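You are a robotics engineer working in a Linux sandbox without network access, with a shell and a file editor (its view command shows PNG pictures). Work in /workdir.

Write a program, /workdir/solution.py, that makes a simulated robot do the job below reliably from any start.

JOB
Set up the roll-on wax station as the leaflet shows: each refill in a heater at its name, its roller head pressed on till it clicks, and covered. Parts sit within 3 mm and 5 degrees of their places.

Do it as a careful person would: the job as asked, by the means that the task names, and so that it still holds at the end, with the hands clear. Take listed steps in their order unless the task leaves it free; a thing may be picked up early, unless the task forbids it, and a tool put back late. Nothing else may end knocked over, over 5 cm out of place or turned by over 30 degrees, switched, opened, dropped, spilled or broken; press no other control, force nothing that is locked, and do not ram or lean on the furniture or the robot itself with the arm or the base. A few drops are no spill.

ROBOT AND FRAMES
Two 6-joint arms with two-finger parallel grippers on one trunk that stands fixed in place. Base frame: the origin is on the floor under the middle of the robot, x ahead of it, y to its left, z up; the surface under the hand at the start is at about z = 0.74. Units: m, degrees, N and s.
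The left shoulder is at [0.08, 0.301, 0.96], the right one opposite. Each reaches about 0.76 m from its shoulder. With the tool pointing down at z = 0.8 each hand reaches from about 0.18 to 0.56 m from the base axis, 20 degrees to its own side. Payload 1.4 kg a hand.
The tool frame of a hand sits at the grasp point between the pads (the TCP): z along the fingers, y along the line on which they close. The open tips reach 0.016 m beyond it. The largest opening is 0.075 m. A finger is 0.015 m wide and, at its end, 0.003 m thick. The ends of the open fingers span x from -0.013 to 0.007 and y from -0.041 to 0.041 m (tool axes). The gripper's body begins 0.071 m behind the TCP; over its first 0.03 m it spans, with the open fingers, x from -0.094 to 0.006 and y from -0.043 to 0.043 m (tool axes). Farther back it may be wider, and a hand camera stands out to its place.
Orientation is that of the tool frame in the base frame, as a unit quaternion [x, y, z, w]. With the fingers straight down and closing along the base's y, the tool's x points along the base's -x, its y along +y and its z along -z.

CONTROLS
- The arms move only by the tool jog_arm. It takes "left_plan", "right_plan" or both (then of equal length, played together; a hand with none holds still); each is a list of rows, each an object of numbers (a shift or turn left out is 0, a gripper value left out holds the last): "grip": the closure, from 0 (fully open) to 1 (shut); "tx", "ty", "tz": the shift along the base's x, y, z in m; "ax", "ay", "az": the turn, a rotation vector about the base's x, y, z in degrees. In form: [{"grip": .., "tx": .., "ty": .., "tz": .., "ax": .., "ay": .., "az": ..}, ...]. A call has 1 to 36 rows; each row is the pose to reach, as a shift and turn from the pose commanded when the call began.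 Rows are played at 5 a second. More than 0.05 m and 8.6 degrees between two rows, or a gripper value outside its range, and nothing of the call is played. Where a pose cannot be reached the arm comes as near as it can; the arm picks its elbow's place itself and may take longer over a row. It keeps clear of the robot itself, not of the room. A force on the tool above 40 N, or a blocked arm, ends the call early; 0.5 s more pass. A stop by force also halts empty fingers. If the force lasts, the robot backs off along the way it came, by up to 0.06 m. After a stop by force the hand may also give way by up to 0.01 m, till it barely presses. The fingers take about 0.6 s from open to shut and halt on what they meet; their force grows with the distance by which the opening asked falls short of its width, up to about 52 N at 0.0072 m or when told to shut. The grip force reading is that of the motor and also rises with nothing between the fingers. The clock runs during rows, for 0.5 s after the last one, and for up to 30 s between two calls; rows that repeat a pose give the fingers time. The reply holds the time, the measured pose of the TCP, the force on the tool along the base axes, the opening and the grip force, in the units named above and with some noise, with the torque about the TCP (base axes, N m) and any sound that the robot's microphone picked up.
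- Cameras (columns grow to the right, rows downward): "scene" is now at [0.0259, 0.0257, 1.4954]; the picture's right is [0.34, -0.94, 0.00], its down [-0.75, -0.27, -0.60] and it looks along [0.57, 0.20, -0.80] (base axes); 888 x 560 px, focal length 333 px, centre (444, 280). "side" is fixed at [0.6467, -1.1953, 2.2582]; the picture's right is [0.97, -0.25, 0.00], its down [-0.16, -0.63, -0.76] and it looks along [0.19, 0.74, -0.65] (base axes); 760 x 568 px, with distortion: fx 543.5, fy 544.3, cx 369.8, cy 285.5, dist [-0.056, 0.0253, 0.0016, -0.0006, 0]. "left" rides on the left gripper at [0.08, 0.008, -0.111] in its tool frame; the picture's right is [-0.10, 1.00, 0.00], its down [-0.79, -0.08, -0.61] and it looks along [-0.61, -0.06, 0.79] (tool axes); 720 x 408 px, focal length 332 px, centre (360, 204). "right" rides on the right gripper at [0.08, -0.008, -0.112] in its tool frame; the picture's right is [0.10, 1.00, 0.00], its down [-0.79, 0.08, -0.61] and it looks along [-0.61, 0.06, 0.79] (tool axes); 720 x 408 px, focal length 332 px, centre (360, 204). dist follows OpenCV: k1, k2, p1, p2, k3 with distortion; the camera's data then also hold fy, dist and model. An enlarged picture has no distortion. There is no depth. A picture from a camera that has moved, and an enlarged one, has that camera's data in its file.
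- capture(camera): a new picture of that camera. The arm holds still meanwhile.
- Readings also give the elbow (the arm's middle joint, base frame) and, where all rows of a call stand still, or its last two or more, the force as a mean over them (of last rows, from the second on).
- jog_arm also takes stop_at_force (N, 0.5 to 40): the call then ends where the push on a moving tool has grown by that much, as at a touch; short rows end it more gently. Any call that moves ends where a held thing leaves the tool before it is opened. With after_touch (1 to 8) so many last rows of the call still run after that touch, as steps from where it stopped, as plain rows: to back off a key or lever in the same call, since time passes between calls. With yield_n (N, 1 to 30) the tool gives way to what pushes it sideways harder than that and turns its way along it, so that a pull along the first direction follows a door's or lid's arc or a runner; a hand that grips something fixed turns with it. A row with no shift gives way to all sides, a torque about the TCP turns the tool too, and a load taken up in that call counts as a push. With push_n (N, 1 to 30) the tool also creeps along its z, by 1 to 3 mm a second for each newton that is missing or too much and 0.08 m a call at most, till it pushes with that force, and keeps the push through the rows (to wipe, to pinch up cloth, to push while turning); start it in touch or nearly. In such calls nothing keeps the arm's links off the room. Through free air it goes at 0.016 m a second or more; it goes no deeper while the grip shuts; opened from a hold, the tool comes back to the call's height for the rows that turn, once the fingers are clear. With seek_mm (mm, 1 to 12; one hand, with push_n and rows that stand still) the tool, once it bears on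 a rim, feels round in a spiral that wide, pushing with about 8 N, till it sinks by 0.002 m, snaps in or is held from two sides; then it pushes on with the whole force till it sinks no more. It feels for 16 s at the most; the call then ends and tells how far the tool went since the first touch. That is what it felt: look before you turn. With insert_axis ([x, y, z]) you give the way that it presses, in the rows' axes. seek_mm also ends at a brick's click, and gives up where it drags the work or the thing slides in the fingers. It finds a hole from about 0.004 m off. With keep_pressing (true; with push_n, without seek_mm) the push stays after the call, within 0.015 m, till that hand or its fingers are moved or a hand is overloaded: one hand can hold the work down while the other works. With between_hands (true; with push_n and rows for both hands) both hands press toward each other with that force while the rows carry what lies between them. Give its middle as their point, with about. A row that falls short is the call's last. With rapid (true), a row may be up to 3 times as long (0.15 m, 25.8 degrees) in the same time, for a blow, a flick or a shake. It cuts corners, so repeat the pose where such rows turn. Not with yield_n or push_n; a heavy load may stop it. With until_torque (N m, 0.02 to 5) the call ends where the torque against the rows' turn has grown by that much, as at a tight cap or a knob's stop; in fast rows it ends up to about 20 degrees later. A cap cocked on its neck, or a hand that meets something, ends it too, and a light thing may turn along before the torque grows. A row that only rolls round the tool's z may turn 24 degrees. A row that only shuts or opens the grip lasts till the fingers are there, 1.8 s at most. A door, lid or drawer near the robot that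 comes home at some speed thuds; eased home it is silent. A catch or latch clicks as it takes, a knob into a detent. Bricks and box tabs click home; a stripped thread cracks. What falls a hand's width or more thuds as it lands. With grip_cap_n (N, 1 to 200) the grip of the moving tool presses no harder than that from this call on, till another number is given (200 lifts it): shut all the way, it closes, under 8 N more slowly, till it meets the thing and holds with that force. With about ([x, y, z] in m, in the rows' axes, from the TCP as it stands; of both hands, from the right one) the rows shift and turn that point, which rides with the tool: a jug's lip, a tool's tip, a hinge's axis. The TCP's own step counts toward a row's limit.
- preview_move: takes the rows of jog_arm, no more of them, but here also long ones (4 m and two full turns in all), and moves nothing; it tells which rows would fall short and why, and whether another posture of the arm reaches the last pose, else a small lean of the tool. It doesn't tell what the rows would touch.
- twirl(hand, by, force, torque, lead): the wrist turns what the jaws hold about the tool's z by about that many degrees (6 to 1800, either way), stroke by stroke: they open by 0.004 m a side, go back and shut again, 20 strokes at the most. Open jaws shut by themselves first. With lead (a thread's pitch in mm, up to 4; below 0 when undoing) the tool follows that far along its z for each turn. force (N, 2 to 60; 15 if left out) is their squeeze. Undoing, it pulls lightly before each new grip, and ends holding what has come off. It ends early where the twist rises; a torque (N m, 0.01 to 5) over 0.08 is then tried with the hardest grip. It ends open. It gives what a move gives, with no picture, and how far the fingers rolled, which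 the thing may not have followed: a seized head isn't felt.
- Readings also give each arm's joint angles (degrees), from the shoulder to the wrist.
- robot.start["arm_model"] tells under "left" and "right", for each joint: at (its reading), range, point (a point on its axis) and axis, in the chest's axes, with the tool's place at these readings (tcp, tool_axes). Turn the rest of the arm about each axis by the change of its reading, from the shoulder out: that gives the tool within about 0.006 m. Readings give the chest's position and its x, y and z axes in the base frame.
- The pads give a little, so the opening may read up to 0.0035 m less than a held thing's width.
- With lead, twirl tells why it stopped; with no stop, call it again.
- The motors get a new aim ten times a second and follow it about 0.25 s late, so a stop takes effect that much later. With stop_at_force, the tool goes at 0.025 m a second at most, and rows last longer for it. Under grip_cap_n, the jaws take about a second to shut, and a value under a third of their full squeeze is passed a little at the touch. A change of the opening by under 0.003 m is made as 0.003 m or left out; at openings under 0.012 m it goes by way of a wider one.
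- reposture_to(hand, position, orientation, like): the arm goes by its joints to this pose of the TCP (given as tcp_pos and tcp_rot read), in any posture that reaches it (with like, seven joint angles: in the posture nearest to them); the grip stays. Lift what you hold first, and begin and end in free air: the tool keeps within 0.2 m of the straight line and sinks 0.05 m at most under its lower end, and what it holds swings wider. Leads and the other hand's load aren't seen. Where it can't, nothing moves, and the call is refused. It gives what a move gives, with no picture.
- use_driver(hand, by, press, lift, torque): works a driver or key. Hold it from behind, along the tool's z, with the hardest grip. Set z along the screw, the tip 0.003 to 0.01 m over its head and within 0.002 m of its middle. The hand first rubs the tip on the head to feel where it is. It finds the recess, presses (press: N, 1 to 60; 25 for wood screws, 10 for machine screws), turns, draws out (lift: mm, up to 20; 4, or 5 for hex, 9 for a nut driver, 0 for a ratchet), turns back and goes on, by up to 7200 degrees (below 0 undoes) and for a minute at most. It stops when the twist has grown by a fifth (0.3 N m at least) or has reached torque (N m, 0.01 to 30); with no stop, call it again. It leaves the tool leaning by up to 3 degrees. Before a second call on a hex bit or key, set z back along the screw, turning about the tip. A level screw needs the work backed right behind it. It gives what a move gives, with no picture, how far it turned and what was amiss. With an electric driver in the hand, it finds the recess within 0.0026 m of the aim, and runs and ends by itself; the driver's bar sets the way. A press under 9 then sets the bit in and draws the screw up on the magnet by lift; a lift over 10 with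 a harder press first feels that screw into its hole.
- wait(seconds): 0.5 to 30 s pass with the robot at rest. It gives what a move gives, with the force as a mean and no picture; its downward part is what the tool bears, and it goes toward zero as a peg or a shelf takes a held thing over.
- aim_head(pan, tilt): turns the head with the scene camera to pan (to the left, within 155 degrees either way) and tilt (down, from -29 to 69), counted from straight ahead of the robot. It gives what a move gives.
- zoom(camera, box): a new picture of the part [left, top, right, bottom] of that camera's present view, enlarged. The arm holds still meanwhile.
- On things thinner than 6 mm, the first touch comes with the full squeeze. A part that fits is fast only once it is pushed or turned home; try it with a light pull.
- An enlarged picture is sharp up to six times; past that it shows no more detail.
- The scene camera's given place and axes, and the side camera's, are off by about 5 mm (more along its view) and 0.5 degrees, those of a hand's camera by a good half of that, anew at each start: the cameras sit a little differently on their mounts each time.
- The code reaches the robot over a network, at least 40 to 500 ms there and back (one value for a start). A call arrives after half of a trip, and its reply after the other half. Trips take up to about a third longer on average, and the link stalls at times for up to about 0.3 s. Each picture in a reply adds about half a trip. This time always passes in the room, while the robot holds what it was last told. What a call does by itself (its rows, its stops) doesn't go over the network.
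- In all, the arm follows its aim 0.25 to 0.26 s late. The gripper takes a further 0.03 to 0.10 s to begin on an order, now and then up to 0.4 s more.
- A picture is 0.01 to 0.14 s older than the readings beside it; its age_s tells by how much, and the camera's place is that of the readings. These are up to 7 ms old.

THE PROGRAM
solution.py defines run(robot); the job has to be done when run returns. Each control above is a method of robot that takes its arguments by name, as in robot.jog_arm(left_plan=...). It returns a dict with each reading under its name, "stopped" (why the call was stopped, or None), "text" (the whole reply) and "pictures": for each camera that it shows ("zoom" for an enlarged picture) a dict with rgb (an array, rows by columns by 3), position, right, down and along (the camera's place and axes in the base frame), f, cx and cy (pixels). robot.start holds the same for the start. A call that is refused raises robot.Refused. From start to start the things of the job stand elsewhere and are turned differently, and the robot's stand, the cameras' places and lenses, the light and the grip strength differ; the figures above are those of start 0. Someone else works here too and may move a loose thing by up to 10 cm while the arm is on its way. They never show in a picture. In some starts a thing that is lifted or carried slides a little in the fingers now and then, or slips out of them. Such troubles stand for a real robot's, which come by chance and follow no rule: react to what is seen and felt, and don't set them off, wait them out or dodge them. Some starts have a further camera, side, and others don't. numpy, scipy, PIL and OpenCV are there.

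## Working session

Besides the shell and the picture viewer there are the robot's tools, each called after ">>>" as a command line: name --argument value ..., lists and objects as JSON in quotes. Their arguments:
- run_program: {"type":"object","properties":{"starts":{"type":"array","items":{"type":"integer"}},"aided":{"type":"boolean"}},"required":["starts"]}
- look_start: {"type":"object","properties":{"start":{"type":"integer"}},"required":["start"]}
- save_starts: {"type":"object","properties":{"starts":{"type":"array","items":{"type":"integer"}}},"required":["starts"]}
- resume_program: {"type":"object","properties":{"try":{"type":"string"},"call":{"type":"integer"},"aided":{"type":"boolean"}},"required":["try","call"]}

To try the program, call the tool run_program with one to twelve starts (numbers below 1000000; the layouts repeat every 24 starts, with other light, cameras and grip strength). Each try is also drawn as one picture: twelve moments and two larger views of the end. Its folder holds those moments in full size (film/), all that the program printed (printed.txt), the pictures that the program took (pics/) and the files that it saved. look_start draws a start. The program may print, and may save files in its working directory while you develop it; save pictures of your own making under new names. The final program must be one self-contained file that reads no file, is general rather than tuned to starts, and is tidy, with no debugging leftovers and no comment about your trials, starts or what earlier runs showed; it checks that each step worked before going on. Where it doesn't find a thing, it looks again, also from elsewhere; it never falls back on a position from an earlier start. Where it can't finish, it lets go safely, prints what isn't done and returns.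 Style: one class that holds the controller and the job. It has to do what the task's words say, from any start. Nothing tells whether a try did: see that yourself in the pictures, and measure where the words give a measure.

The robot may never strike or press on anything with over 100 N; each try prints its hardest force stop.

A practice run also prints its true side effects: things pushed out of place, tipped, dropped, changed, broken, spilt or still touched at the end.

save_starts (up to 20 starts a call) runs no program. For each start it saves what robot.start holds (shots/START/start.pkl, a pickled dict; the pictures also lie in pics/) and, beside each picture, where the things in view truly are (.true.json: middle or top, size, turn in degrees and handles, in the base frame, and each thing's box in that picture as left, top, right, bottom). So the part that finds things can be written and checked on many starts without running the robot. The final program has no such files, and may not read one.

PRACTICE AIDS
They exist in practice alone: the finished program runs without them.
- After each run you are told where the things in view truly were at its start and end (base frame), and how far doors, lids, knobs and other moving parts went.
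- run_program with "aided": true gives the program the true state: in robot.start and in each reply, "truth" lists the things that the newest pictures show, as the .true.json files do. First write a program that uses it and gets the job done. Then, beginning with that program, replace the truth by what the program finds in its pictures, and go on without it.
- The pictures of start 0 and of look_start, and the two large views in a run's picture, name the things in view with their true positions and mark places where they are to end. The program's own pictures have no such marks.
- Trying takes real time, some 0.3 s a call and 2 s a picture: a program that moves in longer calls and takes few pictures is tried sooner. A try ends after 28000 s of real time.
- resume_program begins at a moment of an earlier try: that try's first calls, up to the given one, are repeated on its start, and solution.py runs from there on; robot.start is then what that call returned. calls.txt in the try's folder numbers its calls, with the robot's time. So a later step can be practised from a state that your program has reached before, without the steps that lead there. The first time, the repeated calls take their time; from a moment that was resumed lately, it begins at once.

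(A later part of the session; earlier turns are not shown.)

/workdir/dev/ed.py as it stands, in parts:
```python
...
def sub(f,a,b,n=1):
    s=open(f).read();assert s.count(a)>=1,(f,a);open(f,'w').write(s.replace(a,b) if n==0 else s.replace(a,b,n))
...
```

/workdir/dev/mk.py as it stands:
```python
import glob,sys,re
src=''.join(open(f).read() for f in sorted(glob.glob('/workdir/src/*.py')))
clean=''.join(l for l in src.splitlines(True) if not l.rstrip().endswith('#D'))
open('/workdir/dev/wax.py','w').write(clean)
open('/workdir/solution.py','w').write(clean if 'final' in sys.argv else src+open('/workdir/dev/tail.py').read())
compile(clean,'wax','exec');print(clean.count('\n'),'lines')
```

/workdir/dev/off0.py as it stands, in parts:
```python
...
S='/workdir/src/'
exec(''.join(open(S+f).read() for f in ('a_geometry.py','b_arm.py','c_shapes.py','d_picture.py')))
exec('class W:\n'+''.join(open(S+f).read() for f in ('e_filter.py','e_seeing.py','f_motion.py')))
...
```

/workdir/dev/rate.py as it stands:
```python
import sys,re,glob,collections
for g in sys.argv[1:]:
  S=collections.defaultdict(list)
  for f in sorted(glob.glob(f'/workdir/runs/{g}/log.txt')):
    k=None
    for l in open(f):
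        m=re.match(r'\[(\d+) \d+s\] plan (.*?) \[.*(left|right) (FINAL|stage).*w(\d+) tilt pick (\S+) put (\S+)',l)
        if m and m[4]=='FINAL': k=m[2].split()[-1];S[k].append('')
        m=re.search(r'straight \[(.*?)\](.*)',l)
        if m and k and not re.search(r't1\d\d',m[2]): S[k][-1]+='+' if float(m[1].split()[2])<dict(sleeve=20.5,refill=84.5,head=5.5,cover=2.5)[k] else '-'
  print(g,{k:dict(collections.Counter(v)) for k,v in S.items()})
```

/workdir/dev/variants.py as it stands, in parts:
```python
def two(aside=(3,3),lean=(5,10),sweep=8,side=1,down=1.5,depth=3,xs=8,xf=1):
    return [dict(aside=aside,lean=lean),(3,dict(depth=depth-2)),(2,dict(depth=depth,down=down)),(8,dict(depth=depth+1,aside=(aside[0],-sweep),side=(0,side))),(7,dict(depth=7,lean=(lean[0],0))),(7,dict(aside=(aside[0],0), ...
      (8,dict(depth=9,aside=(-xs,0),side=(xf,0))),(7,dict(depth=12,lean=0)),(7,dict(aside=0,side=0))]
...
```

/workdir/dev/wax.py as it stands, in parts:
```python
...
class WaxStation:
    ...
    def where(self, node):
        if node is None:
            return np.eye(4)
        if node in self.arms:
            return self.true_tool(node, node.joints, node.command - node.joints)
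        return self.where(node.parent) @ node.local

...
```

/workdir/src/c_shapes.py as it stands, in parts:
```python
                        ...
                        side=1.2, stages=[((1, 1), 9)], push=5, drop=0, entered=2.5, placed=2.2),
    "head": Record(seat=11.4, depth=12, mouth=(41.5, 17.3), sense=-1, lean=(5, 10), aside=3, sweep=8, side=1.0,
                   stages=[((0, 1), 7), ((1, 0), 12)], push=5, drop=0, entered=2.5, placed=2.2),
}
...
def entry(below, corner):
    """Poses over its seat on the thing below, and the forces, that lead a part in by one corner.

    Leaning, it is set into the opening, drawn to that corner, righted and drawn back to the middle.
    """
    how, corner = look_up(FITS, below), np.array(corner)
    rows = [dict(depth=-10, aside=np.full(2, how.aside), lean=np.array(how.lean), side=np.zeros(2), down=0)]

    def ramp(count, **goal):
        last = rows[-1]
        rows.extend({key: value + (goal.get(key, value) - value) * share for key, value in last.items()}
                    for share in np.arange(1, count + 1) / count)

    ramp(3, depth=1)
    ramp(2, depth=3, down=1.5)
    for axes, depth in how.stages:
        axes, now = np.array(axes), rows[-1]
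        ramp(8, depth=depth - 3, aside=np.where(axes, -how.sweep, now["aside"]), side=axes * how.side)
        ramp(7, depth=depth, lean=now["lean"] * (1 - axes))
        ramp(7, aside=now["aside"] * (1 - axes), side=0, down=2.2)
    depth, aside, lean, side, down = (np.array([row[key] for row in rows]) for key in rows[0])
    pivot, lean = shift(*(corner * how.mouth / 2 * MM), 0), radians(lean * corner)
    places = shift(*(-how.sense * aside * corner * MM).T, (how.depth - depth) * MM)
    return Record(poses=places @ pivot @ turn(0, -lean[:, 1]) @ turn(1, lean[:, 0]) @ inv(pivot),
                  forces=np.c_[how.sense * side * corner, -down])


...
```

```bash
cd /workdir && cat src/e_0class.py src/e_filter.py src/e_seeing.py
```

```text
class WaxStation:
    """Controller and job."""

    def __init__(self, robot):
        self.robot = robot
        self.covariance = np.zeros((0, 0))
        self.things, self.spare, self.stacks, self.seats = [], [], ([], [], []), {}
        self.searching, self.clicked, self.cover_axis = True, False, UP
        self.arms = [self.new_arm("left", 1), self.new_arm("right", -1)]

    def new_arm(self, name, side):
        start, base = self.robot.start, shift(0.06, 0.3 * side, 0.96)
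        tool, data = self.read_tool(name, start), start["pictures"][name]
        joints = inverse(inv(base) @ tool)[0]
        rest = shift(0.24, 0.14 * side, 0.08) @ turn(2, radians(-27 * side)) @ turn(1, radians(-45)) @ DOWN
        arm = Record(key=object(), name=name, side=side, base=base, joints=joints, command=joints.copy(),
                     rest=inverse(rest)[0], error=ARM_ERROR.copy(), slots=self.new_slots(np.diag(ARM_DOUBT ** 2)),
                     opening=start[f"{name}_gripper_width"], load=None, mount=inv(tool) @ camera_pose(data), greys=[],
                     lens=lens_of(data), adrift=False, angles=start[f"{name}_joint angles"])
        arm.camera = self.new_node(arm, arm.mount, spread(np.array([2, 2, 3]), 0.25))
        return arm

    # What is where

    def new_node(self, parent, local, doubt, **fields):
        """A frame that hangs on an arm, on another node or (None) on the table, with its place in the filter."""
        return Record(key=object(), parent=parent, local=local, slots=self.new_slots(doubt), **fields)

    def new_slots(self, doubt):
        first = len(self.covariance)
        self.covariance = np.pad(self.covariance, (0, len(doubt)))
        self.covariance[first:, first:] = doubt
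        return np.arange(first, first + len(doubt))

    def other(self, arm):
        return self.arms[arm is self.arms[0]]

    @staticmethod
    def shoulder(arm, error):
        return arm.base @ twist(error[..., -6:]) @ pose(place=error[..., DRIFT])

    def true_tool(self, arm, joints, lag=0, error=None):
        error = arm.error if error is None else error
        return self.shoulder(arm, error) @ forward(joints + deviation(joints, lag, error))

    def where(self, node):
        if node is None:
            return np.eye(4)
        if node in self.arms:
            return self.true_tool(node, node.joints, node.command - node.joints)
        return self.where(node.parent) @ node.local

    def sensitivity(self, node):
        """How the node's pose, in its own axes, changes with the filter's state."""
        slopes = np.zeros((6, len(self.covariance)))
        if node in self.arms:
            nudged = self.true_tool(node, node.joints, node.command - node.joints,
                                    node.error + 1e-5 * np.eye(len(node.error)))
            slopes[:, node.slots] = untwist(inv(self.where(node)) @ nudged).T / 1e-5
        elif node is not None:
            slopes = adjoint(inv(node.local)) @ self.sensitivity(node.parent)
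            slopes[:, node.slots] += np.eye(6)
        return slopes

    def relative(self, node, reference):
        """The node's pose seen from the reference, and its sensitivity."""
        view = inv(self.where(reference)) @ self.where(node)
        return view, self.sensitivity(node) - adjoint(inv(view)) @ self.sensitivity(reference)

    def absorb(self, node, reference, view, doubt, noise):
        """Takes in that the node, give or take the noise, has this pose and doubt seen from the reference."""
        expected, slopes = self.relative(node, reference)
        shared = self.covariance @ slopes.T
        weight = inv(slopes @ shared + noise)
        wanted = view @ twist(-noise @ weight @ untwist(inv(expected) @ view))
        gain = shared @ inv(slopes @ shared + 1e-14 * np.eye(6))
        for _ in range(2):
            change = gain @ untwist(inv(self.where(node)) @ self.where(reference) @ wanted)
            for arm in self.arms:
                arm.error += change[arm.slots]
            for each in self.things + [arm.camera for arm in self.arms]:
                each.local = each.local @ twist(change[each.slots])
        self.covariance -= shared @ (weight - weight @ doubt @ weight) @ shared.T
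        self.covariance = (self.covariance + self.covariance.T) / 2

    def assume(self, node, reference, view, noise):
        """Takes in a measured or known pose of the node."""
        expected, slopes = self.relative(node, reference)
        prior = slopes @ self.covariance @ slopes.T + 1e-14 * np.eye(6)
        doubt = inv(inv(prior) + inv(noise))
        self.absorb(node, reference, expected @ twist(doubt @ inv(noise) @ untwist(inv(expected) @ view)), doubt,
                    1e-14 * np.eye(6))

    def put(self, thing, parent, local):
        """Forgets what was known of the thing's place, and gives it a new one."""
        thing.parent, thing.local = parent, local
        self.covariance[thing.slots] = self.covariance[:, thing.slots] = 0

    def wobble(self, thing, reference, length, angle, pivot=None):
        """The covariance of a thing that may be off by these mm and degrees along the reference's axes."""
        pivot = thing.shape.middle if pivot is None else pivot
        axes = adjoint(pose((inv(self.where(thing)) @ self.where(reference))[:3, :3], pivot))
        return axes @ spread(np.array(length), np.array(angle)) @ axes.T

    def widened(self, slots, doubt):
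        """A doubt on some slots as a covariance of the whole state."""
        whole = np.zeros_like(self.covariance)
        whole[np.ix_(slots, slots)] = doubt
        return whole

    def loosen(self, thing, doubt):
        self.covariance += self.widened(thing.slots, doubt)

    def tipping(self, part):
        """How far the stack of a seated part may lean in its pocket while it is touched."""
        while part.kind != "sleeve":
            part = part.parent
        return self.widened(part.slots, self.wobble(part, part, (0.4, 0.4, 0.1), (1.2, 1.2, 0.6), 0.012 * UP))

    def straighten(self):
        """Takes the stacks to stand as they do when nothing touches them."""
        for part in sum(self.stacks, []):
            self.put(part, part.parent, part.home)
            self.loosen(part, self.wobble(part, part, (0.4, 0.4, 0.2), (0.3, 0.3, 0.7)))

    # Seeing

    def photograph(self, arm, thing=None):
        """A picture from the hand's camera, enlarged around the thing if one is given."""
        if thing is None:
            data = self.robot.capture(camera=arm.name)["pictures"][arm.name]
        else:
            middle = apply(inv(self.where(arm.camera)) @ self.where(thing), thing.shape.middle[None])[0]
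            half = arm.lens.size / 2 * np.clip((norm(thing.shape.half) + 0.03) / middle[2] * 2, 0.2, 1)
            centre = np.clip(project(arm.lens, middle), half, arm.lens.size - half)
            frame = np.r_[centre - half, centre + half].round().astype(int).tolist()
            data = self.robot.zoom(camera=arm.name, box=frame)["pictures"]["zoom"]
        self.take_reading(arm, camera_pose(data) @ inv(arm.mount))
        picture = make_picture(data)
        if len(arm.greys) < 3 and thing is None:
            lit = picture.tone[picture.tone[..., 0] > 4.6][::97]
            arm.greys.append(lit[norm(lit[:, 1:] - np.median(lit[:, 1:], 0), axis=1) < 0.1])
        picture.arm, picture.neutral = arm, np.median(np.vstack(arm.greys), 0)
        picture.seen, picture.thorough = [], False
        return picture

    def sight_test(self, arm, thing, view):
        """A test of which points around a thing with this view are hidden neither by other things nor by the arms."""
        back, second = inv(self.where(arm.camera)), self.other(arm)
        blockers = [(finger_model(round(each.opening, 3)).screens, back @ self.where(each)) for each in self.arms]
        middle = apply(view, thing.shape.middle[None])[0]
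        for other in self.things:
            if other is not thing and other.kind != "board" and not other.lost:
                place = back @ self.where(other)
                theirs = apply(place, other.shape.middle[None])[0]
                sight = np.clip(theirs @ middle / (middle @ middle), 0, 1) * middle
                if norm(theirs - sight) < norm(thing.shape.half) + norm(other.shape.half):
                    blockers.append((other.shape.hulls, place))
        centres, radii = self.balls(second, second.joints, second.opening)
        centres, radii = apply(back, centres[radii > 0]), radii[radii > 0]
        return lambda points: unblocked(points, blockers) & past_balls(points, centres, radii)

    def fit(self, picture, thing, slack=0, leeway=None):
        """Matches the thing where it is expected, give or take the slack."""
        view, slopes = self.relative(thing, picture.arm.camera)
        if apply(view, thing.shape.corners)[:, 2].min() < 0.02:
            return None
        share = thing.shape.roughness * MM / thing.shape.half[:2].mean()
        sight = view[:3, 3] @ view[:3, :3] + thing.shape.middle
        noise = self.wobble(thing, thing, thing.shape.roughness, np.degrees(1.1 * share))
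        noise[:3, :3] += np.outer(sight, sight) * share ** 2
        if thing.parent is picture.arm and not np.any(slack):
            noise += self.wobble(thing, thing.parent, 0.1, (0.1, 4, 0.1))
        doubt = slopes @ (self.covariance + slack) @ slopes.T + noise
        fit = match(picture, thing.shape, view, doubt if leeway is None else leeway, view, doubt,
                    self.sight_test(picture.arm, thing, view))
        if fit:
            fit.noise, fit.slack = noise, slack
        return fit

    def accept(self, picture, thing, fit):
        self.covariance += fit.slack
        self.absorb(thing, picture.arm.camera, fit.view, fit.doubt, fit.noise)
        picture.seen.append(thing)
        thing.lost = False

    def slack(self, thing, arm):
        """How far a thing may have been nudged or may have slid in the fingers, and the arms may be off."""
        camera = self.widened(arm.slots[REMAINDER], np.diag(2 * ARM_DOUBT[REMAINDER]) ** 2)
        if thing.parent is arm:
            return self.widened(thing.slots, self.wobble(thing, arm, (7, 0.5, 7), (1, 12, 1)))
        if thing.parent in self.arms:
            return (self.widened(thing.slots, self.wobble(thing, thing.parent, (2, 0.5, 2), (1, 8, 1)))
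                    + self.widened(thing.parent.slots[DRIFT], np.eye(3) * 0.006 ** 2))
        if thing.parent:
            return camera + self.tipping(thing) + self.widened(thing.slots, self.wobble(thing, thing, 0.5, 0.7))
        nudge = ((4, 4, 0.5), (0.1, 0.1, 2)) if thing.kind in FITTINGS else (4, (4, 4, 6))
        return camera + self.widened(thing.slots, self.wobble(thing, None, *nudge))

    def track(self, picture):
        """Updates all known things from the picture, and marks those that are not where they were."""
        low = self.where(picture.arm.camera)[2, 3] < TABLE + 0.12
        for thing in sorted(self.things, key=lambda each: (each.parent is not picture.arm, -norm(each.shape.half))):
            large = thing.kind in FITTINGS
            fit = thing.kind != "leaflet" and not (large and low) and self.fit(picture, thing)
            if not fit or (fit.shown < 0.25 and (fit.support < 0.88 or fit.surprise > 3 or not thing.parent)):
                continue
            if fit.shown > (0.25 if thing.parent in self.arms else 0.3 + 0.1 * large) and (fit.support < 0.88 or fit.surprise > 4):
                wider = self.fit(picture, thing, self.slack(thing, picture.arm))
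                least = 0.82 if large or thing.parent is picture.arm else 0.72
                if wider and wider.support > max(least, fit.support + (0.06 if fit.surprise < 4.5 else -0.02)):
                    fit = wider
                elif thing.parent is picture.arm and fit.support < 0.72 and thing.shape.half[2] > 0.03:
                    fit = self.regain(picture, thing, max(0.74, fit.support + 0.15)) or fit
            if fit.support > 0.72 and fit.surprise < 5:
                self.accept(picture, thing, fit)
            elif fit.shown > 0.5 and fit.support < 0.5:
                thing.lost = True
        return picture

    def regain(self, picture, part, support):
        """Matches a long part that has slid far in the fingers, over all the ways in which they could hold it."""
        before, slides, fits = part.local, np.arange(-60, 61, 12) * MM, []
        x, z, angle = np.reshape(np.meshgrid(slides, slides, radians(np.arange(-60, 61, 20))), (3, -1))
        places = PADS @ turn(1, angle) @ shift(x, 0, z) @ inv(PADS) @ before
        beyond = abs((inv(places) @ PADS)[:, :3, 3] - part.shape.middle) - part.shape.half
        for place in places[beyond.max(1) < 0.008]:
            part.local = place
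            fit = self.fit(picture, part, self.slack(part, picture.arm))
            if fit and fit.support > support and fit.shown > 0.4 and fit.surprise < 5:
                fits.append((place, fit))
        part.local, fit = max(fits, key=lambda each: each[1].merit, default=(before, None))
        self.note("regain", part.kind, "%.2f" % support, fit and "%.2f %.2f" % (fit.support, fit.shown), fit and offset(inv(picture.arm.camera.local @ fit.view) @ PADS, inv(before) @ PADS) * np.repeat([1000, 57], 3), self.truth_of(part))  #D
        return fit

    def identify(self, picture, thing, places, colour):
        """The best match for the thing among these places and their lookalikes. The thing is put there."""
        shape, before, camera, fits = thing.shape, thing.local, self.where(picture.arm.camera), []
        loose = ((40, 40, 0.3), (0.05, 0.05, 30)) if thing.kind in FITTINGS else ((30, 30, 6), (9, 9, 20))

        def attempt(place):
            self.put(thing, None, place)
            fit = self.fit(picture, thing, self.widened(thing.slots, self.wobble(thing, None, *loose)),
                           self.wobble(thing, None, min(55 * norm(shape.half) + 1, 8), 3))
            if fit and fit.surprise < 5:
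                covered, fit.start = silhouette(picture, shape, fit.view) > 0, place
                if colour[covered].sum() > 0.15 * covered.sum() * fit.shown:
                    fits.append(fit)

        for place in places:
            attempt(place)
        best = max(fits, key=lambda fit: fit.merit * (1 - 0.5 * leaning(shape, camera @ fit.view) ** 2), default=None)
        if best and shape.lookalikes:
            del fits[:]
            for lookalike in shape.lookalikes:
                attempt(camera @ best.view @ lookalike)
            axis = self.cover_axis if thing.kind == "cover" else 0.3 * UP
            best = max(fits + [best], key=lambda fit: fit.support + 0.1 * fit.start[:3, 2] @ axis)
        self.put(thing, None, best.start if best else before)
        return best

    def open_ground(self, picture, kind):
        """Marks the pixels where a thing of this kind may show: in the work area, and not behind something known."""
        camera = self.where(picture.arm.camera)
        pixels = np.moveaxis(np.mgrid[:picture.size[1]:4, :picture.size[0]:4][::-1], 0, -1)
        rays = np.dstack([pixels - picture.centre, np.full(pixels.shape[:2], picture.focal)]) / picture.focal
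        sights = rays @ camera[:3, :3].T
        ground = camera[:3, 3] + sights * (camera[2, 3] - TABLE - 0.03) / np.maximum(-sights[..., 2:], 0.01)
        steep = unit(sights)[..., 2] < -0.45
        free = steep & (abs(ground[..., :2] - [0.5, 0]) < [0.3, 0.7]).all(-1) | (kind in FITTINGS)
        fingers = [(finger_model(round(picture.arm.opening, 3)).screens, inv(picture.arm.camera.local))]
        free &= unblocked(rays.reshape(-1, 3) * 0.3, fingers).reshape(free.shape)
        picture.open = cv2.resize(free.astype("u1"), tuple(picture.size), interpolation=cv2.INTER_NEAREST) > 0
        for thing in self.things:
            beneath = thing.kind == "board" or (thing.kind == "dock" and KINDS[kind][2] and kind != "board")
            if not beneath and not thing.lost:
                picture.open &= silhouette(picture, thing.shape, inv(camera) @ self.where(thing)) == 0

    def missing(self, kind):
        return KINDS[kind][1] - sum(thing.kind == kind for thing in self.things)

    def new_thing(self, kind):
        thing = self.spare.pop() if self.spare else self.new_node(None, np.eye(4), spread(1, 1))
        thing.kind, thing.shape, thing.lost, thing.penalty = kind, SHAPES[KINDS[kind][0]], False, np.zeros((2, 1))
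        return thing

    def discover(self, picture, kinds):
        """Searches the picture for things of these kinds that are not yet known."""
        for kind in filter(self.missing, kinds):
            colour, tried = colour_map(picture, KINDS[kind][2]), np.zeros(picture.size[::-1], "u1")
            for _ in range(8):
                thing = self.new_thing(kind)
                self.open_ground(picture, kind)
                if kind in FITTINGS:
                    found = more = self.spot_fitting(picture, thing, colour, tried)
                else:
                    found, more = self.spot_part(picture, thing, colour, tried)
                if not found:
                    self.spare.append(thing)
                if not more or not self.missing(kind):
                    break

    def spot_fitting(self, picture, thing, colour, tried):
        camera = self.where(picture.arm.camera)
        for other in self.find(thing.kind):
            tried |= silhouette(picture, other.shape, inv(camera) @ self.where(other)) * (other is not thing)
        colour, bounds = colour * picture.open * (tried == 0), FITTINGS[thing.kind]
        if thing.lost:
            (x, y), yaw = thing.local[:2, 3], np.degrees(untwist(thing.local)[5])
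            bounds = Record(x=(x - 0.13, x + 0.13), y=(y - 0.13, y + 0.13), yaw=(yaw - 45, yaw + 45))
        places = scan(picture, camera, thing.shape, colour, bounds)
        return self.adopt(picture, thing, self.identify(picture, thing, places, colour))

    def spot_part(self, picture, thing, colour, tried):
        """Tries the likeliest patch of colour, then an enlarged picture of it. Tells: found, and worth going on."""
        arm, camera = picture.arm, self.where(picture.arm.camera)
        size = picture.focal * norm(thing.shape.half) / (camera[2, 3] - TABLE) * 0.8
        scale = max(1, size / 10)
        edges = norm(np.gradient(picture.tone[..., 0]), axis=0) > 0.03
        layers = [colour * picture.open, colour, edges & picture.open, picture.open & (tried == 0)]
        layers = cv2.resize(np.dstack(layers).astype("f4"), None, fx=1 / scale, fy=1 / scale,
                            interpolation=cv2.INTER_AREA)
        patch, _, busy, _ = cv2.split(cv2.GaussianBlur(layers, (0, 0), 0.4 * size / scale,
                                                       borderType=cv2.BORDER_CONSTANT))
        around = cv2.GaussianBlur(layers[..., 1], (0, 0), 1.2 * size / scale)
        mass = layers[..., 3] * (patch - 0.4 * around) * np.minimum(busy / 0.15, 1)
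        if mass.max() < 0.12:
            return False, False
        seed = (np.array(np.unravel_index(mass.argmax(), mass.shape)[::-1]) + 0.5) * scale
        cv2.circle(tried, seed.astype(int).tolist(), int(0.9 * size), 1, -1)
        colour = colour * picture.open
        fit = self.identify(picture, thing, self.places_under(picture, thing, colour, seed), colour)
        if not fit or fit.support < 0.7 or fit.shown < 0.55:
            return False, True
        shot = self.photograph(arm, thing)
        shot.thorough = picture.thorough
        return self.adopt(shot, thing, self.recognise(shot, thing, camera @ fit.view)), True

    def recognise(self, picture, thing, place):
        """The best match for a part that lies about at this place, in whatever way."""
        self.open_ground(picture, thing.kind)
        colour = colour_map(picture, KINDS[thing.kind][2]) * picture.open
        seed = project(picture, apply(inv(self.where(picture.arm.camera)) @ place, thing.shape.middle[None]))[0]
        return self.identify(picture, thing, [place] + self.places_under(picture, thing, colour, seed), colour)

    def reconsider(self, picture, part):
        """Makes sure that a loose part does not fit the picture clearly better when it is taken to lie otherwise."""
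        fit, rival = self.fit(picture, part), self.new_thing(part.kind)
        part.lost = True
        better = fit and self.recognise(picture, rival, part.local)
        self.note("reconsider", part.kind, fit and better and "%.2f/%.2f m%.0f > %.2f/%.2f m%.0f c%.2f dz%.2f" % (fit.support, fit.shown, fit.merit, better.support, better.shown, better.merit, better.contrast, fit.view[:3, 2] @ better.view[:3, 2]))  #D
        if (better and better.support > fit.support + 0.05 and better.merit > fit.merit and fit.support < 0.86
                and self.adopt(picture, rival, better)):
            self.forget(part)
            raise Setback(f"the {part.kind} lies otherwise than it seemed")
        part.lost = False
        self.spare.append(rival)

    def places_under(self, picture, thing, colour, seed):
        """Where a part under the seed pixel may lie: on the table, or on the dock if that is behind it."""
        camera, floors = self.where(picture.arm.camera), [TABLE + 0.004]
        for dock in self.find("dock"):
            covered = silhouette(picture, dock.shape, inv(camera) @ dock.local)
            if covered[tuple(seed.clip(0, picture.size - 1).astype(int)[::-1])]:
                floors.append(TABLE + 2 * dock.shape.half[2])
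        ways = np.concatenate([thing.shape.lying] + [LEANING] * picture.thorough)
        return [place for floor in floors for place in sweep(picture, camera, thing.shape, colour, seed, floor, ways)]

    def adopt(self, picture, thing, fit):
        """Takes a match for a thing if it is good enough and leaves the room of the others to them."""
        if not fit:
            return False
        middle = apply(self.where(picture.arm.camera) @ fit.view, thing.shape.middle[None])[None]
        others = [(self.where(other) @ frame, half) for other in self.things for frame, half in other.shape.boxes
                  if (other.kind == "board") == (thing.kind == "board") and not other.lost]
        least = look_up(PROOF, thing.kind)
        self.note("adopt?", thing.kind, np.round(middle[0, 0] * 100), "%.2f %.2f c%.2f up%.1f m%.0f" % (fit.support, fit.shown, fit.contrast, thing.local[2, 2], fit.merit))  #D
        if (fit.support < least.support - 0.07 * thing.lost or fit.shown < least.shown - 0.4 * thing.lost
                or fit.contrast < least.contrast or fit.merit < least.merit or (gaps_to(others, middle) < 0.005).any()):
            return False
        if thing not in self.things:
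            self.things.append(thing)
        if thing.kind == "cover":
            self.cover_axis = UP
        self.accept(picture, thing, fit)
        return True

    def forget(self, thing):
        self.things.remove(thing)
        self.spare.append(thing)
        if thing.kind == "cover":
            self.cover_axis = thing.local[:3, 2]

    def find(self, kind):
        return [thing for thing in self.things if thing.kind == kind]

    def look(self, arm, kinds, thorough=False):
        """Follows the known things in a new picture, drops those that have gone, and looks for these kinds.

        A thorough look also finds parts that lean on something.
        """
        picture = self.track(self.photograph(arm))
        picture.thorough = thorough
        for thing in list(self.things):
            if thing.lost and thing.parent is None and thing.kind != "dock":
                self.forget(thing)
        self.discover(picture, kinds)

    def calibrate_mount(self, arm):
        """Finds where the camera sits on the hand, from the fingertips in its first picture."""
        fingers = self.new_node(arm, np.eye(4), spread(0.6, 0.05), shape=finger_model(round(arm.opening, 3)))
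        view, slopes = self.relative(fingers, arm.camera)
        doubt = slopes @ self.covariance @ slopes.T + spread(0.1, 0.01)
        data = self.robot.start["pictures"][arm.name]
        fit = match(make_picture(data), fingers.shape, view, doubt, view, doubt, lambda points: True)
        if fit and fit.support > 0.8:
            self.absorb(fingers, arm.camera, fit.view, fit.doubt, spread(0.1, 0.01))

    def dock_views(self, arm, point):
        """Pictures of the place where the dock is looked for, each from somewhere else."""
        earlier = []
        self.park(self.other(arm))
        for step in ((-3, 0), (0, 0), (3, 0), (0, -8), (0, 8), (-3, 0), (0, -16), (0, 16), (0, 0)):
            if self.aim(arm, np.r_[point[:2] + np.array(step) / 100, TABLE], 0.45, earlier):
                yield self.photograph(arm)
        raise Setback("the dock is not to be seen")

    def meet_dock(self, arm):
        """Looks for the dock afresh. Both arms' first sight of it sets their readings right."""
        known = self.find("dock")
        for picture in self.dock_views(arm, known[0].local[:2, 3] if known else np.array([0.5, 0])):
            others, self.things = self.things, []
            self.discover(picture, ["dock"])
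            found, self.things = self.things, others + self.things
            if found:
                if known:
                    self.assume(found[0], known[0], np.eye(4), spread(0.05, 0.02))
                    self.forget(found[0])
                return self.track(picture)

    def follow_dock(self, dock):
        """Finds a dock that has been moved, with all that stands in it."""
        before, riders = dock.local, sum(self.stacks, [])
        for picture in self.dock_views(self.arms[int(before[1, 3] < 0)], before[:2, 3]):
            for thing in riders + [dock]:
                thing.lost = True
            self.open_ground(picture, "dock")
            for thing in riders:
                thing.lost = False
            if self.spot_fitting(picture, dock, colour_map(picture, None), np.zeros(picture.size[::-1], "u1")):
                return self.track(picture)
            self.put(dock, None, before)
            self.loosen(dock, self.wobble(dock, None, 3, (0.1, 0.1, 1)))

    def survey(self):
        """Looks over the table until everything is found."""
        for arm in self.arms:
            self.calibrate_mount(arm)
            self.park(arm)
        for arm in self.arms:
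            self.discover(self.meet_dock(arm), FITTINGS)
            earlier = []
            if self.missing("leaflet") and self.aim(arm, (0.76, self.find("dock")[0].local[1, 3], 0.82), 0.62, earlier):
                self.look(arm, FITTINGS)
            for point, reach in (((0.5, 0.3 * arm.side, TABLE), 0.42), ((0.42, 0.3 * arm.side, TABLE), 0.36)):
                if self.aim(arm, point, reach, earlier):
                    self.look(arm, KINDS)
            self.park(arm)
        self.search([kind for kind in KINDS if kind != "leaflet"])

    def search(self, kinds, near=None):
        """Looks from ever new places until these things are found, first around a point if one is given."""
        points = [(0.4, 0.2), (0.58, 0.3), (0.4, 0.42), (0.55, 0.12), (0.4, -0.2), (0.55, -0.35), (0.38, -0.42),
                  (0.38, 0), (0.62, -0.1), (0.6, 0.48), (0.45, -0.55)]
        if near is None:
            family = [self.where(thing)[:2, 3] for thing in self.things if thing.parent is None
                      and any(self.missing(kind) and kind.split()[-1] in thing.kind for kind in kinds)]
            near = np.mean(family or [(0.5, 0)], 0)
        earlier, self.searching = [], True
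        for point in [near[:2]] * 3 + sorted(points, key=lambda point: norm(point - near[:2])) * 2:
            if not any(map(self.missing, kinds)):
                break
            arm = self.arms[int(point[1] < -0.02)]
            self.park(self.other(arm))
            if any(self.aim(arm, (*point, TABLE + 0.03), reach, earlier, 20) for reach in (0.34, 0.42)):
                self.look(arm, KINDS, thorough=len(earlier) > 1)
        self.searching = False
```

```bash
cd /workdir && cat src/g_plan.py src/h_job.py; cat dev/x7.py dev/variants.py; cat dev/resume.txt
```

```text
    # Planning

    def strain(self, arm, tools, opening, boxes, lenient=False):
        """How awkward each of these tool poses is for want of reach or room; infinite where it cannot be taken."""
        joints, margin = self.solve(arm, tools)
        least_margin, least_gap = (radians(-4), -4 * MM) if lenient else (radians(1.5), 0)
        cost = np.full(len(tools), np.inf)
        lowest = (apply(tools, hand_balls(0)[:, :3])[..., 2] - hand_balls(0)[:, 3]).min(1)
        possible = np.flatnonzero((margin > least_margin) & (lowest > TABLE - 2 * MM))
        for first in range(0, len(possible), 200):
            some = possible[first:first + 200]
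            gaps = self.clearance(arm, joints[some], opening, boxes, planned=True)
            gap, reach = gaps[:, 1:].min(1), np.degrees(margin[some])
            value = 0.1 * joints[some, 4] ** 2
            for left, wanted, weight in ((reach, 15, 1), (reach, 5, 4), (gap, 0.02, 1), (gap, 0.006, 4)):
                value += weight * np.maximum(1 - left / wanted, 0) ** 2
            cost[some] = np.where((gap > least_gap) & (gaps[:, 0] > -2 * MM), value, np.inf)
        return cost

    def rate(self, arm, holds, places, boxes, lift=0.05, spare=0.014):
        """The cost of each hold on a part at each of these places, with the fingers opened by the spare."""
        tools = places[:, None] @ holds.tools
        cost = np.full(tools.shape[:2], np.inf)
        usable = (tools[..., 2, 2] < 0.3) & (abs(tools[..., 2, 1]) < 0.4)
        usable[usable] = self.solve(arm, shift(0, 0, lift) @ tools[usable])[1] > radians(2)
        for width in np.unique(holds.widths):
            some = usable & (holds.widths == width)
            cost[some] = self.strain(arm, tools[some], min(width + spare, OPENING), boxes)
        return cost + 0.4 * np.arccos(-tools[..., 2, 2].clip(-1, 1)) ** 2 + 2 * abs(tools[..., 2, 1])

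    def table_grasps(self, part, places, holds=grasps):
        """For both arms, the cost of each grasp of the part at each of these places on the table."""
        return np.array([self.rate(arm, holds(part.kind), places, self.obstacles([part])) for arm in self.arms])

    def free_spots(self, part):
        """Level places amid the boards and the dock, well away from the table's edge, to set the part down."""
        others = [thing for thing in self.things if thing is not part and thing.parent is None]
        grid = np.stack(np.meshgrid(np.arange(0.3, 0.6, 0.01), np.arange(-0.5, 0.5, 0.01), [TABLE]), -1).reshape(-1, 3)
        ground = np.vstack([apply(thing.local, thing.shape.corners) for thing in others
                            if thing.kind in ("board", "dock")])
        outline, radius = hull(ground[:, :2]), norm(part.shape.half[:2])
        inland = -(grid[:, :2] @ outline[:, :2].T + outline[:, 2]).max(1)
        level = inland > 0.01
        for board in self.find("board"):
            beyond = (abs(apply(inv(board.local), grid)) - board.shape.half)[:, :2].max(1)
            level &= (abs(beyond) > radius + 0.006) & ((beyond > 0) | (grid[:, 0] < board.local[0, 3] - 0.005))
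            grid[beyond < 0, 2] += 2 * board.shape.half[2]
        boxes = [(thing.local @ frame, half) for thing in others if thing.kind != "board"
                 for frame, half in thing.shape.boxes]
        room = gaps_to(boxes, grid[:, None] + 0.01 * UP).min(1)
        merit = np.minimum(room, 0.11) + np.minimum(inland, 1.5 * part.shape.half[2]) - 0.1 * abs(grid[:, 1])
        merit[~level | (room < radius + 0.02)] = -1
        spots = []
        while len(spots) < 7 and merit.max(initial=-1) > -1:
            spots.append(grid[merit.argmax()])
            merit[norm(grid - spots[-1], axis=1) < 0.08] = -1
        return spots

    def stagings(self, part):
        """Poses in which the part can be let go on the table, and the index of the pose in which each ends."""
        shape, leans = part.shape, [np.eye(4)]
        if shape.half[2] < shape.half[0]:
            leans += [turn(axis, radians(lean)) for axis in range(1 + bool(part.parent)) for lean in (-28, -14, 14, 28)]
        ways = [(turn(2, yaw) @ lean, -count) for yaw in radians(np.arange(0, 180, 30))
                for count, lean in enumerate(leans)]
        ways += [(turn(2, yaw) @ turn(0, radians(108 if "head" in part.kind else 90)), 0)
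                 for yaw in radians(np.arange(0, 360, 45))]
        places = resting(shape, self.free_spots(part), np.array([way for way, _ in ways]))
        return places, np.arange(len(places)) + np.resize([end for _, end in ways], len(places))

    def loose_grasps(self, part, holds):
        """For both arms, the cost of each of these holds on a part where it lies."""
        sunk = -gaps_to(self.floors(), apply(part.local, part.shape.corners)[None]).min()
        return self.table_grasps(part, shift(0, 0, [max(sunk, 0)]) @ part.local, holds)[:, 0]

    def first_grasps(self, part):
        """For both arms, the cost of each grasp of the part where it is now."""
        if part.parent is None:
            return self.loose_grasps(part, grasps) + part.penalty
        apart = grasp_distances(part.kind, inv(part.local))
        return np.array([np.where((apart == apart.min()) & (arm is part.parent), 0, np.inf) for arm in self.arms])

    def last_grasps(self, seat, more_boxes=()):
        """For both arms, the cost of each grasp with which a part is led in by the best corner and let go."""
        how, home, holds = seat.how, self.where(seat.parent) @ seat.local, grasps(seat.kind)
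        ways = home @ np.array([entry(seat.parent.kind, corner).poses[::7] for corner in CORNERS])
        loose = [part for part in self.find(seat.kind) if not part.parent]
        around, every = (self.obstacles(loose + touched) + list(more_boxes) for touched in ([seat.parent], []))
        costs = []
        for arm in self.arms:
            leading = self.rate(arm, holds, ways.reshape(-1, 4, 4), around, 0, 0).reshape(*ways.shape[:2], -1)
            ending = self.rate(arm, holds, home @ shift(0, 0, [how.drop * MM]), every, (how.depth - how.drop + 25) * MM)
            costs.append((leading.max(1).min(0) + ending[0]) / 2)
        tilt = np.arccos(-holds.tools[:, 2, 2].clip(-1, 1))
        costs += 1.2 * tilt ** 2 + 10 * np.maximum(tilt - 1.35, 0) + 2.5 * np.maximum(holds.tools[:, 2, 0], 0) ** 3
        return costs + 0.2 * (holds.widths > holds.widths.min())

    def plan(self, parts, seat):
        """The best next step that brings one of the parts to the seat: straight there, or by way of the table."""
        holds, goal = grasps(seat.kind), self.where(seat.parent) @ seat.local
        finish = self.last_grasps(seat) + seat.penalty
        starts = [self.first_grasps(part) for part in parts]
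        if np.min(starts) > AWKWARD:
            step = min(map(self.fetching, parts), key=lambda each: each.cost)
            if step.cost + 2 < np.min(starts):
                return step
        direct = finish[:, None] + sum(2 * arm.misses for arm in self.arms if arm.load)
        steps = [self.cheapest(part, start, direct, goal[None], True) for part, start in zip(parts, starts)]
        detour = 1.5 + 0.7 * seat.detours
        for part, start in zip(parts, starts):
            if min(step.cost for step in steps) < 1.5 + detour + 2 * (len(steps) > len(parts)):
                break
            places, ends = self.stagings(part)
            if len(places):
                tables, onward = self.table_grasps(part, places), finish
                for _ in range(3):
                    rest = (tables + np.minimum(onward, onward[:, holds.twins])[:, None]).min((0, 2))[ends]
                    rest = rest.clip(None, 40 if part.parent else np.inf)
                    putting = tables + rest[:, None] + detour
                    onward = np.minimum(finish, putting.min(1))
                steps.append(self.cheapest(part, start, putting, places, False))
        step = min(steps, key=lambda each: each.cost)
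        if not np.isfinite(step.cost):
            seat.delay += 0.5
            raise Setback(f"no grasp brings the {seat.kind} to its place")
        return step

    def fetching(self, part):
        """A step that pinches a part askew where it cannot be grasped, and lays it down where it can."""
        holds = pinches(part.kind)
        starts = self.loose_grasps(part, pinches) + 6 * holds.skews ** 2
        hand, way = np.unravel_index(starts.argmin(), starts.shape)
        turned = turn(2, radians(np.arange(0, 360, 30))) @ pose(part.local[:3, :3])
        places = resting(part.shape, self.free_spots(part), turned)
        if np.isinf(starts.min()) or not len(places):
            return Record(cost=np.inf)
        hold = Record(tools=holds.tools[[way]], widths=holds.widths[[way]])
        ends = self.rate(self.arms[hand], hold, places, self.obstacles([part]))[:, 0]
        ends += self.table_grasps(part, places).min((0, 2))
        return Record(part=part, arm=self.arms[hand], cost=max(starts.min(), ends.min()), grasp=holds.tools[way],
                      width=holds.widths[way], skew=holds.skews[way], flip=np.eye(4), place=places[ends.argmin()],
                      final=False)

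    def cheapest(self, part, starts, ends, places, final):
        holds = grasps(part.kind)
        total = starts[:, None] + np.array([ends, ends[..., holds.twins]])
        twin, hand, place, grasp = np.unravel_index(total.argmin(), total.shape)
        return Record(part=part, arm=self.arms[hand], cost=total.min(), grasp=holds.tools[grasp],
                      width=holds.widths[grasp], skew=0, flip=turn(2, np.pi * twin), place=places[place], final=final)

    # Handling

    def go_above(self, arm, tools, **options):
        """Travels to the first of these poses that can be reached with room to spare."""
        self.park(self.other(arm))
        if arm.adrift:
            self.park(arm)
            with suppress(Setback):
                self.anchor(arm)
        joints, margin = self.solve(arm, np.array(tools))
        gaps = self.clearance(arm, joints, options.get("opening") or arm.opening, self.obstacles()).min(1)
        usable = np.flatnonzero((margin > radians(1)) & (gaps > 0))
        for choice in sorted(usable, key=lambda each: gaps[each] < 0.008):
            path = self.route(arm, joints[choice])
            if path is not None:
                return self.follow(arm, path, **options)
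        raise Setback(f"the {arm.name} arm finds no free way")

    def watch(self, arm, *things):
        """Looks from where the hand is, and makes sure that it has its hold and that none of these things has gone."""
        hold = arm.load and inv(PADS) @ arm.load.local
        picture = self.track(self.photograph(arm))
        if arm.load and norm(untwist(hold @ inv(arm.load.local) @ PADS) / np.repeat([0.012, radians(25)], 3)) > 1:
            arm.misses += 2
            raise Setback(f"the {arm.load.kind} has slid in the fingers")
        for thing in things:
            if thing.lost:
                raise Setback(f"the {thing.kind} is not where it was")
        return picture

    def oversee(self, arm, part):
        """Looks at a part near this arm's hand from the other one, which is parked in view of the dock."""
        if part is arm.load:
            self.loosen(part, self.wobble(part, arm, (0.4, 0.1, 0.4), (0.2, 1.5, 0.2)))
        return self.track(self.photograph(self.other(arm), part))

    def pick(self, step):
        arm, part = step.arm, step.part
        tool, opening = self.where(part) @ step.grasp, min(step.width + 0.018, OPENING)
        back = unit(UP - tool[:3, 2])
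        self.go_above(arm, [pose(place=way * far) @ tool for far in (0.07, 0.05, 0.09) for way in (back, UP)],
                      opening=OPENING, grip_cap_n=200)
        self.loosen(part, self.wobble(part, None, (1.5, 1.5, 0.5), (1, 1, 2)))
        picture = self.watch(arm, part)
        self.reconsider(picture, part)
        self.glide(arm, [shift(0, 0, 0.022) @ self.where(part) @ step.grasp], opening=opening)
        part.lost = part not in picture.seen
        self.watch(arm, part)
        tool = self.where(part) @ step.grasp
        self.settle(arm, shift(0, 0, 0.022) @ tool, (2, 2, 8))
        self.glide(arm, [tool], step=0.007)
        self.watch(arm, part)
        self.settle(arm, self.where(part) @ step.grasp, (2.5, 2.5, 1.5))
        self.grip(arm, 0, look_up(GRIPS, part.kind)[1])
        astray = untwist(inv(self.where(arm)) @ self.where(part) @ step.grasp)
        self.note("grasp", astray[:3] / MM, np.degrees(astray[3:]), arm.opening / MM)  #D
        if abs(arm.opening + 0.0015 - step.width) > 0.005 + 0.05 * step.skew:
            part.lost = True
            raise Setback(f"the fingers did not close on the {part.kind}")
        self.put(part, arm, twist(astray * [1, 0, 1, 0, 1, 0]) @ inv(step.grasp))
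        self.loosen(part, self.wobble(part, arm, (1.5, 0.6, 1.5), (1, 1.2, 1)))
        self.loosen(part, self.wobble(part, arm, 0, np.degrees(step.skew) / 2, (step.grasp @ PADS)[:3, 3]))
        arm.load, arm.held_width, arm.misses = part, arm.opening - 0.03 * step.skew, 0
        self.lift_clear(arm)
        self.watch(arm)

    def let_go(self, arm):
        """Takes the push off the hand, opens the fingers and draws them up clear of what they held."""
        clear = 0.05
        if arm.load:
            part = self.unload(arm)
            fingers = apply(self.where(arm), hand_balls(0)[:20, :3])
            clear = apply(part.local, part.shape.corners)[:, 2].max() - fingers[:, 2].min() + 0.03
        eased = arm.joints + np.clip(arm.command - arm.joints, -1.5 * FRICTION, 1.5 * FRICTION)
        self.play(arm, [eased] * 2, opening=arm.opening + 0.016)
        self.lift(arm, clear)

    def set_down(self, step):
        arm, part = step.arm, step.part
        place = step.place @ step.flip
        self.go_above(arm, [shift(0, 0, far) @ place @ inv(part.local) for far in (0.05, 0.035)])
        self.watch(arm)
        tool = shift(0, 0, -MM) @ place @ inv(part.local)
        self.glide(arm, [shift(0, 0, 0.012) @ tool])
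        self.glide(arm, [tool], step=0.005)
        self.settle(arm, tool, (9, 9, 3), tries=1)
        self.let_go(arm)
        self.forget(part)
        self.search([part.kind], place[:3, 3])

# repeated entries of the next part with custom ramps; VARIANTS from dev/variants.py
exec(open('/workdir/dev/variants.py').read())
def custom(ramps,corner,how):
    corner=np.array(corner);rows=[dict(depth=-10,side=np.zeros(2),down=0,yaw=0)];rows[0].update({k:np.array(v,float) for k,v in ramps[0].items()});cuts=[0]
    for count,goal in ramps[1:]:
        last=rows[-1];rows.extend({k:v+(np.array(goal.get(k,v))-v)*s for k,v in last.items()} for s in np.arange(1,count+1)/count);cuts.append(len(rows)-1)
    A={k:np.array([r[k] for r in rows]) for k in rows[0]};pivot,lean=shift(*(corner*how.mouth/2*MM),0),radians(A['lean']*corner)
    places=shift(*(-how.sense*A['aside']*corner*MM).T,(how.depth-A['depth'])*MM)@turn(2,radians(A['yaw']))
    return Record(poses=places@pivot@turn(0,-lean[:,1])@turn(1,lean[:,0])@inv(pivot),forces=np.c_[how.sense*A['side']*corner,-A['down']],cuts=cuts)
d.refresh();seat=d.open_seat();how=seat.how
for _ in range(3):
    step=d.plan(d.at_hand(seat.kind),seat);d.pick(step)
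    if step.final: break
    d.set_down(step)
arm,part=step.arm,step.part
tools=lambda poses:d.where(seat.parent)@seat.local@poses@step.flip@inv(part.local)
upright=lambda h:tools(shift(0,0,np.array(h)*MM))
def true(t):
    c=apply(d.where(t),t.shape.middle[None])[0];T=[x for x in d.robot.truth_now if _kind(x['name'])==t.kind]
    return min(T,key=lambda x:norm(c-x['centre'])) if T else dict(centre=[0,0,0],yaw=0,tilt=0)
d.go_above(arm,upright(how.depth+np.array([35,25,18])));d.watch(arm);d.oversee(arm,part)
for name,ramps,repeat,split in VARIANTS:
    res=[];tried=np.zeros(4)
    for k in range(repeat):
        ways=[custom(ramps,c,how) for c in CORNERS];boxes=d.obstacles([seat.parent])
        costs=np.array([d.strain(arm,tools(w.poses),arm.opening,boxes,True).max() for w in ways])+tried
        if np.isinf(costs.min()): res.append('noroom');break
        i=costs.argmin();way=ways[i];tried[i]+=2.5;c=np.r_[CORNERS[i],1]
        d.glide(arm,[tools(shift(0,0,2*MM)@way.poses[0])]);d.watch(arm);d.oversee(arm,part)
        d.settle(arm,tools(way.poses[0]),(1.2,1.2,5),part.local[:3,3]);H=np.array(true(seat.parent)['centre']);R=d.where(seat.parent)[:3,:3];T=tools(way.poses);mid=part.shape.middle
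        cuts=way.cuts if split else [0,way.cuts[-1]]
        for a,b in zip(cuts,cuts[1:]):
            d.bear(arm,T[a:b+1],way.forces[a:b+1]@R.T,part.local[:3,3])
            if split:
                d.photograph(d.other(arm));h,p=true(seat.parent),true(part)
                d.note('   row',b,'cmd',((apply(way.poses[b],mid[None])[0]-mid)*1000*c).round(),'head',((h['centre']-H)@R*1000*c).round(),'rel',((np.subtract(p['centre'],h['centre'])-[0,0,.009])@R*1000*c).round(),'t%.0f/%.0f y%.0f'%(p['tilt'],h['tilt'],(p['yaw']-h['yaw']+90)%180-90),loud=True)
        f=np.interp(np.arange(12),[0,5,8,11],[2,how.push,how.push,2]);d.bear(arm,upright([0]*12),np.outer(-f,UP),part.local[:3,3])
        d.covariance+=d.tipping(seat.parent);d.watch(arm);d.oversee(arm,part);d.foot('straight',part,seat,step)
        z=d.astray(part,seat)[2];e=(np.subtract(true(part)['centre'],true(seat.parent)['centre'])-[0,0,.009])@R*1000*c
        res.append('c%d'%i+('+' if e[2]<2.5 else ' %d,%d,%d'%tuple(e.round())))
        d.lift(arm,(how.depth+16-z)*MM);d.straighten();d.oversee(arm,part)
    d.note(name,res,'dock',true(d.find('dock')[0])['centre'],loud=True)
def two(aside=(3,3),lean=(5,10),sweep=8,side=1,down=1.5,depth=3,xs=8,xf=1):
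    return [dict(aside=aside,lean=lean),(3,dict(depth=depth-2)),(2,dict(depth=depth,down=down)),(8,dict(depth=depth+1,aside=(aside[0],-sweep),side=(0,side))),(7,dict(depth=7,lean=(lean[0],0))),(7,dict(aside=(aside[0],0),side=0,down=2.2)),
      (8,dict(depth=9,aside=(-xs,0),side=(xf,0))),(7,dict(depth=12,lean=0)),(7,dict(aside=0,side=0))]
def one(aside=(1.5,2.5),lean=(6,10),sweep=8,side=1.2,down=1.5,depth=3,deep=9):
    return [dict(aside=aside,lean=lean),(3,dict(depth=depth-2)),(2,dict(depth=depth,down=down)),(8,dict(depth=deep-3,aside=-sweep*np.ones(2),side=side)),(7,dict(depth=deep,lean=0)),(7,dict(aside=0,side=0,down=2.2))]
VARIANTS=[('s12f2',two(sweep=12,side=2),1,True),('s12f2',two(sweep=12,side=2),12,False),('s11f1.5d.7',two(sweep=11,side=1.5,down=.7,depth=2.5,lean=(5,13)),12,False),('base',two(),8,False)]
/workdir/runs/034_start82/st/0565.pkl /workdir/dev/x7.py
```

```bash
cd /workdir && cp -r src dev/bak/ctx11a && cat dev/ed.py && cd src && python3 - <<'E'
exec(open('../dev/ed.py').read())
sub('c_shapes.py','''lean=(5, 10), aside=3, sweep=8, side=1.0,
                   stages=[((0, 1), 7), ((1, 0), 12)], push=5,''','''lean=(5, 10), aside=3, sweep=(8, 12),
                   side=(1, 2), stages=[((0, 1), 7), ((1, 0), 12)], push=5,''')
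sub('c_shapes.py','np.where(axes, -how.sweep, now["aside"])','np.where(axes, np.negative(how.sweep), now["aside"])')
E
cd .. && python3 dev/mk.py && python3 dev/rate.py '03[2-4]*' | tail -20
cat >> dev/variants.py <<'E'
def one(aside=(1.5,2.5),lean=(6,10),sweep=8,side=1.2,down=1.5,depth=3,deep=9):
    return [dict(aside=aside,lean=lean),(3,dict(depth=depth-2)),(2,dict(depth=depth,down=down)),(8,dict(depth=deep-3,aside=-np.array(sweep)*np.ones(2),side=side)),(7,dict(depth=deep,lean=0)),(7,dict(aside=0,side=0,down=2.2))]
VARIANTS=[('o8,12f1.2,2',one(sweep=(8,12),side=(1.2,2)),1,True),('o8,12f1.2,2',one(sweep=(8,12),side=(1.2,2)),10,False),('o12f2',one(sweep=12,side=2),10,False),('two',two(aside=(1.5,2.5),lean=(6,10),sweep=12,side=2),8,False),('base',one(),8,False)]
E
ls runs/034_start48/st | tr '\n' ' '; echo "/workdir/runs/034_start48/st/0577.pkl /workdir/dev/x7.py" > dev/resume.txt
```

```text
import os;os.chdir('/workdir/src')
def sub(f,a,b,n=1):
    s=open(f).read();assert s.count(a)>=1,(f,a);open(f,'w').write(s.replace(a,b) if n==0 else s.replace(a,b,n))
def cut(f,a,b,new):
    s=open(f).read();i=s.index(a);j=s.index(b,i) if b else len(s);open(f,'w').write(s[:i]+new+s[j:])
1965 lines
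03[2-4]* {'sleeve': {'': 10, '+': 39, '-+': 4, '---': 1}, 'refill': {'+': 40, '': 6}, 'head': {'+': 38, '': 5, '-+': 1}, 'cover': {'': 9, '-+': 9, '+': 26, '--+': 2, '---': 4}}
0047.pkl 0099.pkl 0131.pkl 0161.pkl 0188.pkl 0215.pkl 0242.pkl 0267.pkl 0286.pkl 0330.pkl 0351.pkl 0362.pkl 0390.pkl 0425.pkl 0471.pkl 0511.pkl 0550.pkl 0577.pkl 0622.pkl 0631.pkl 
```

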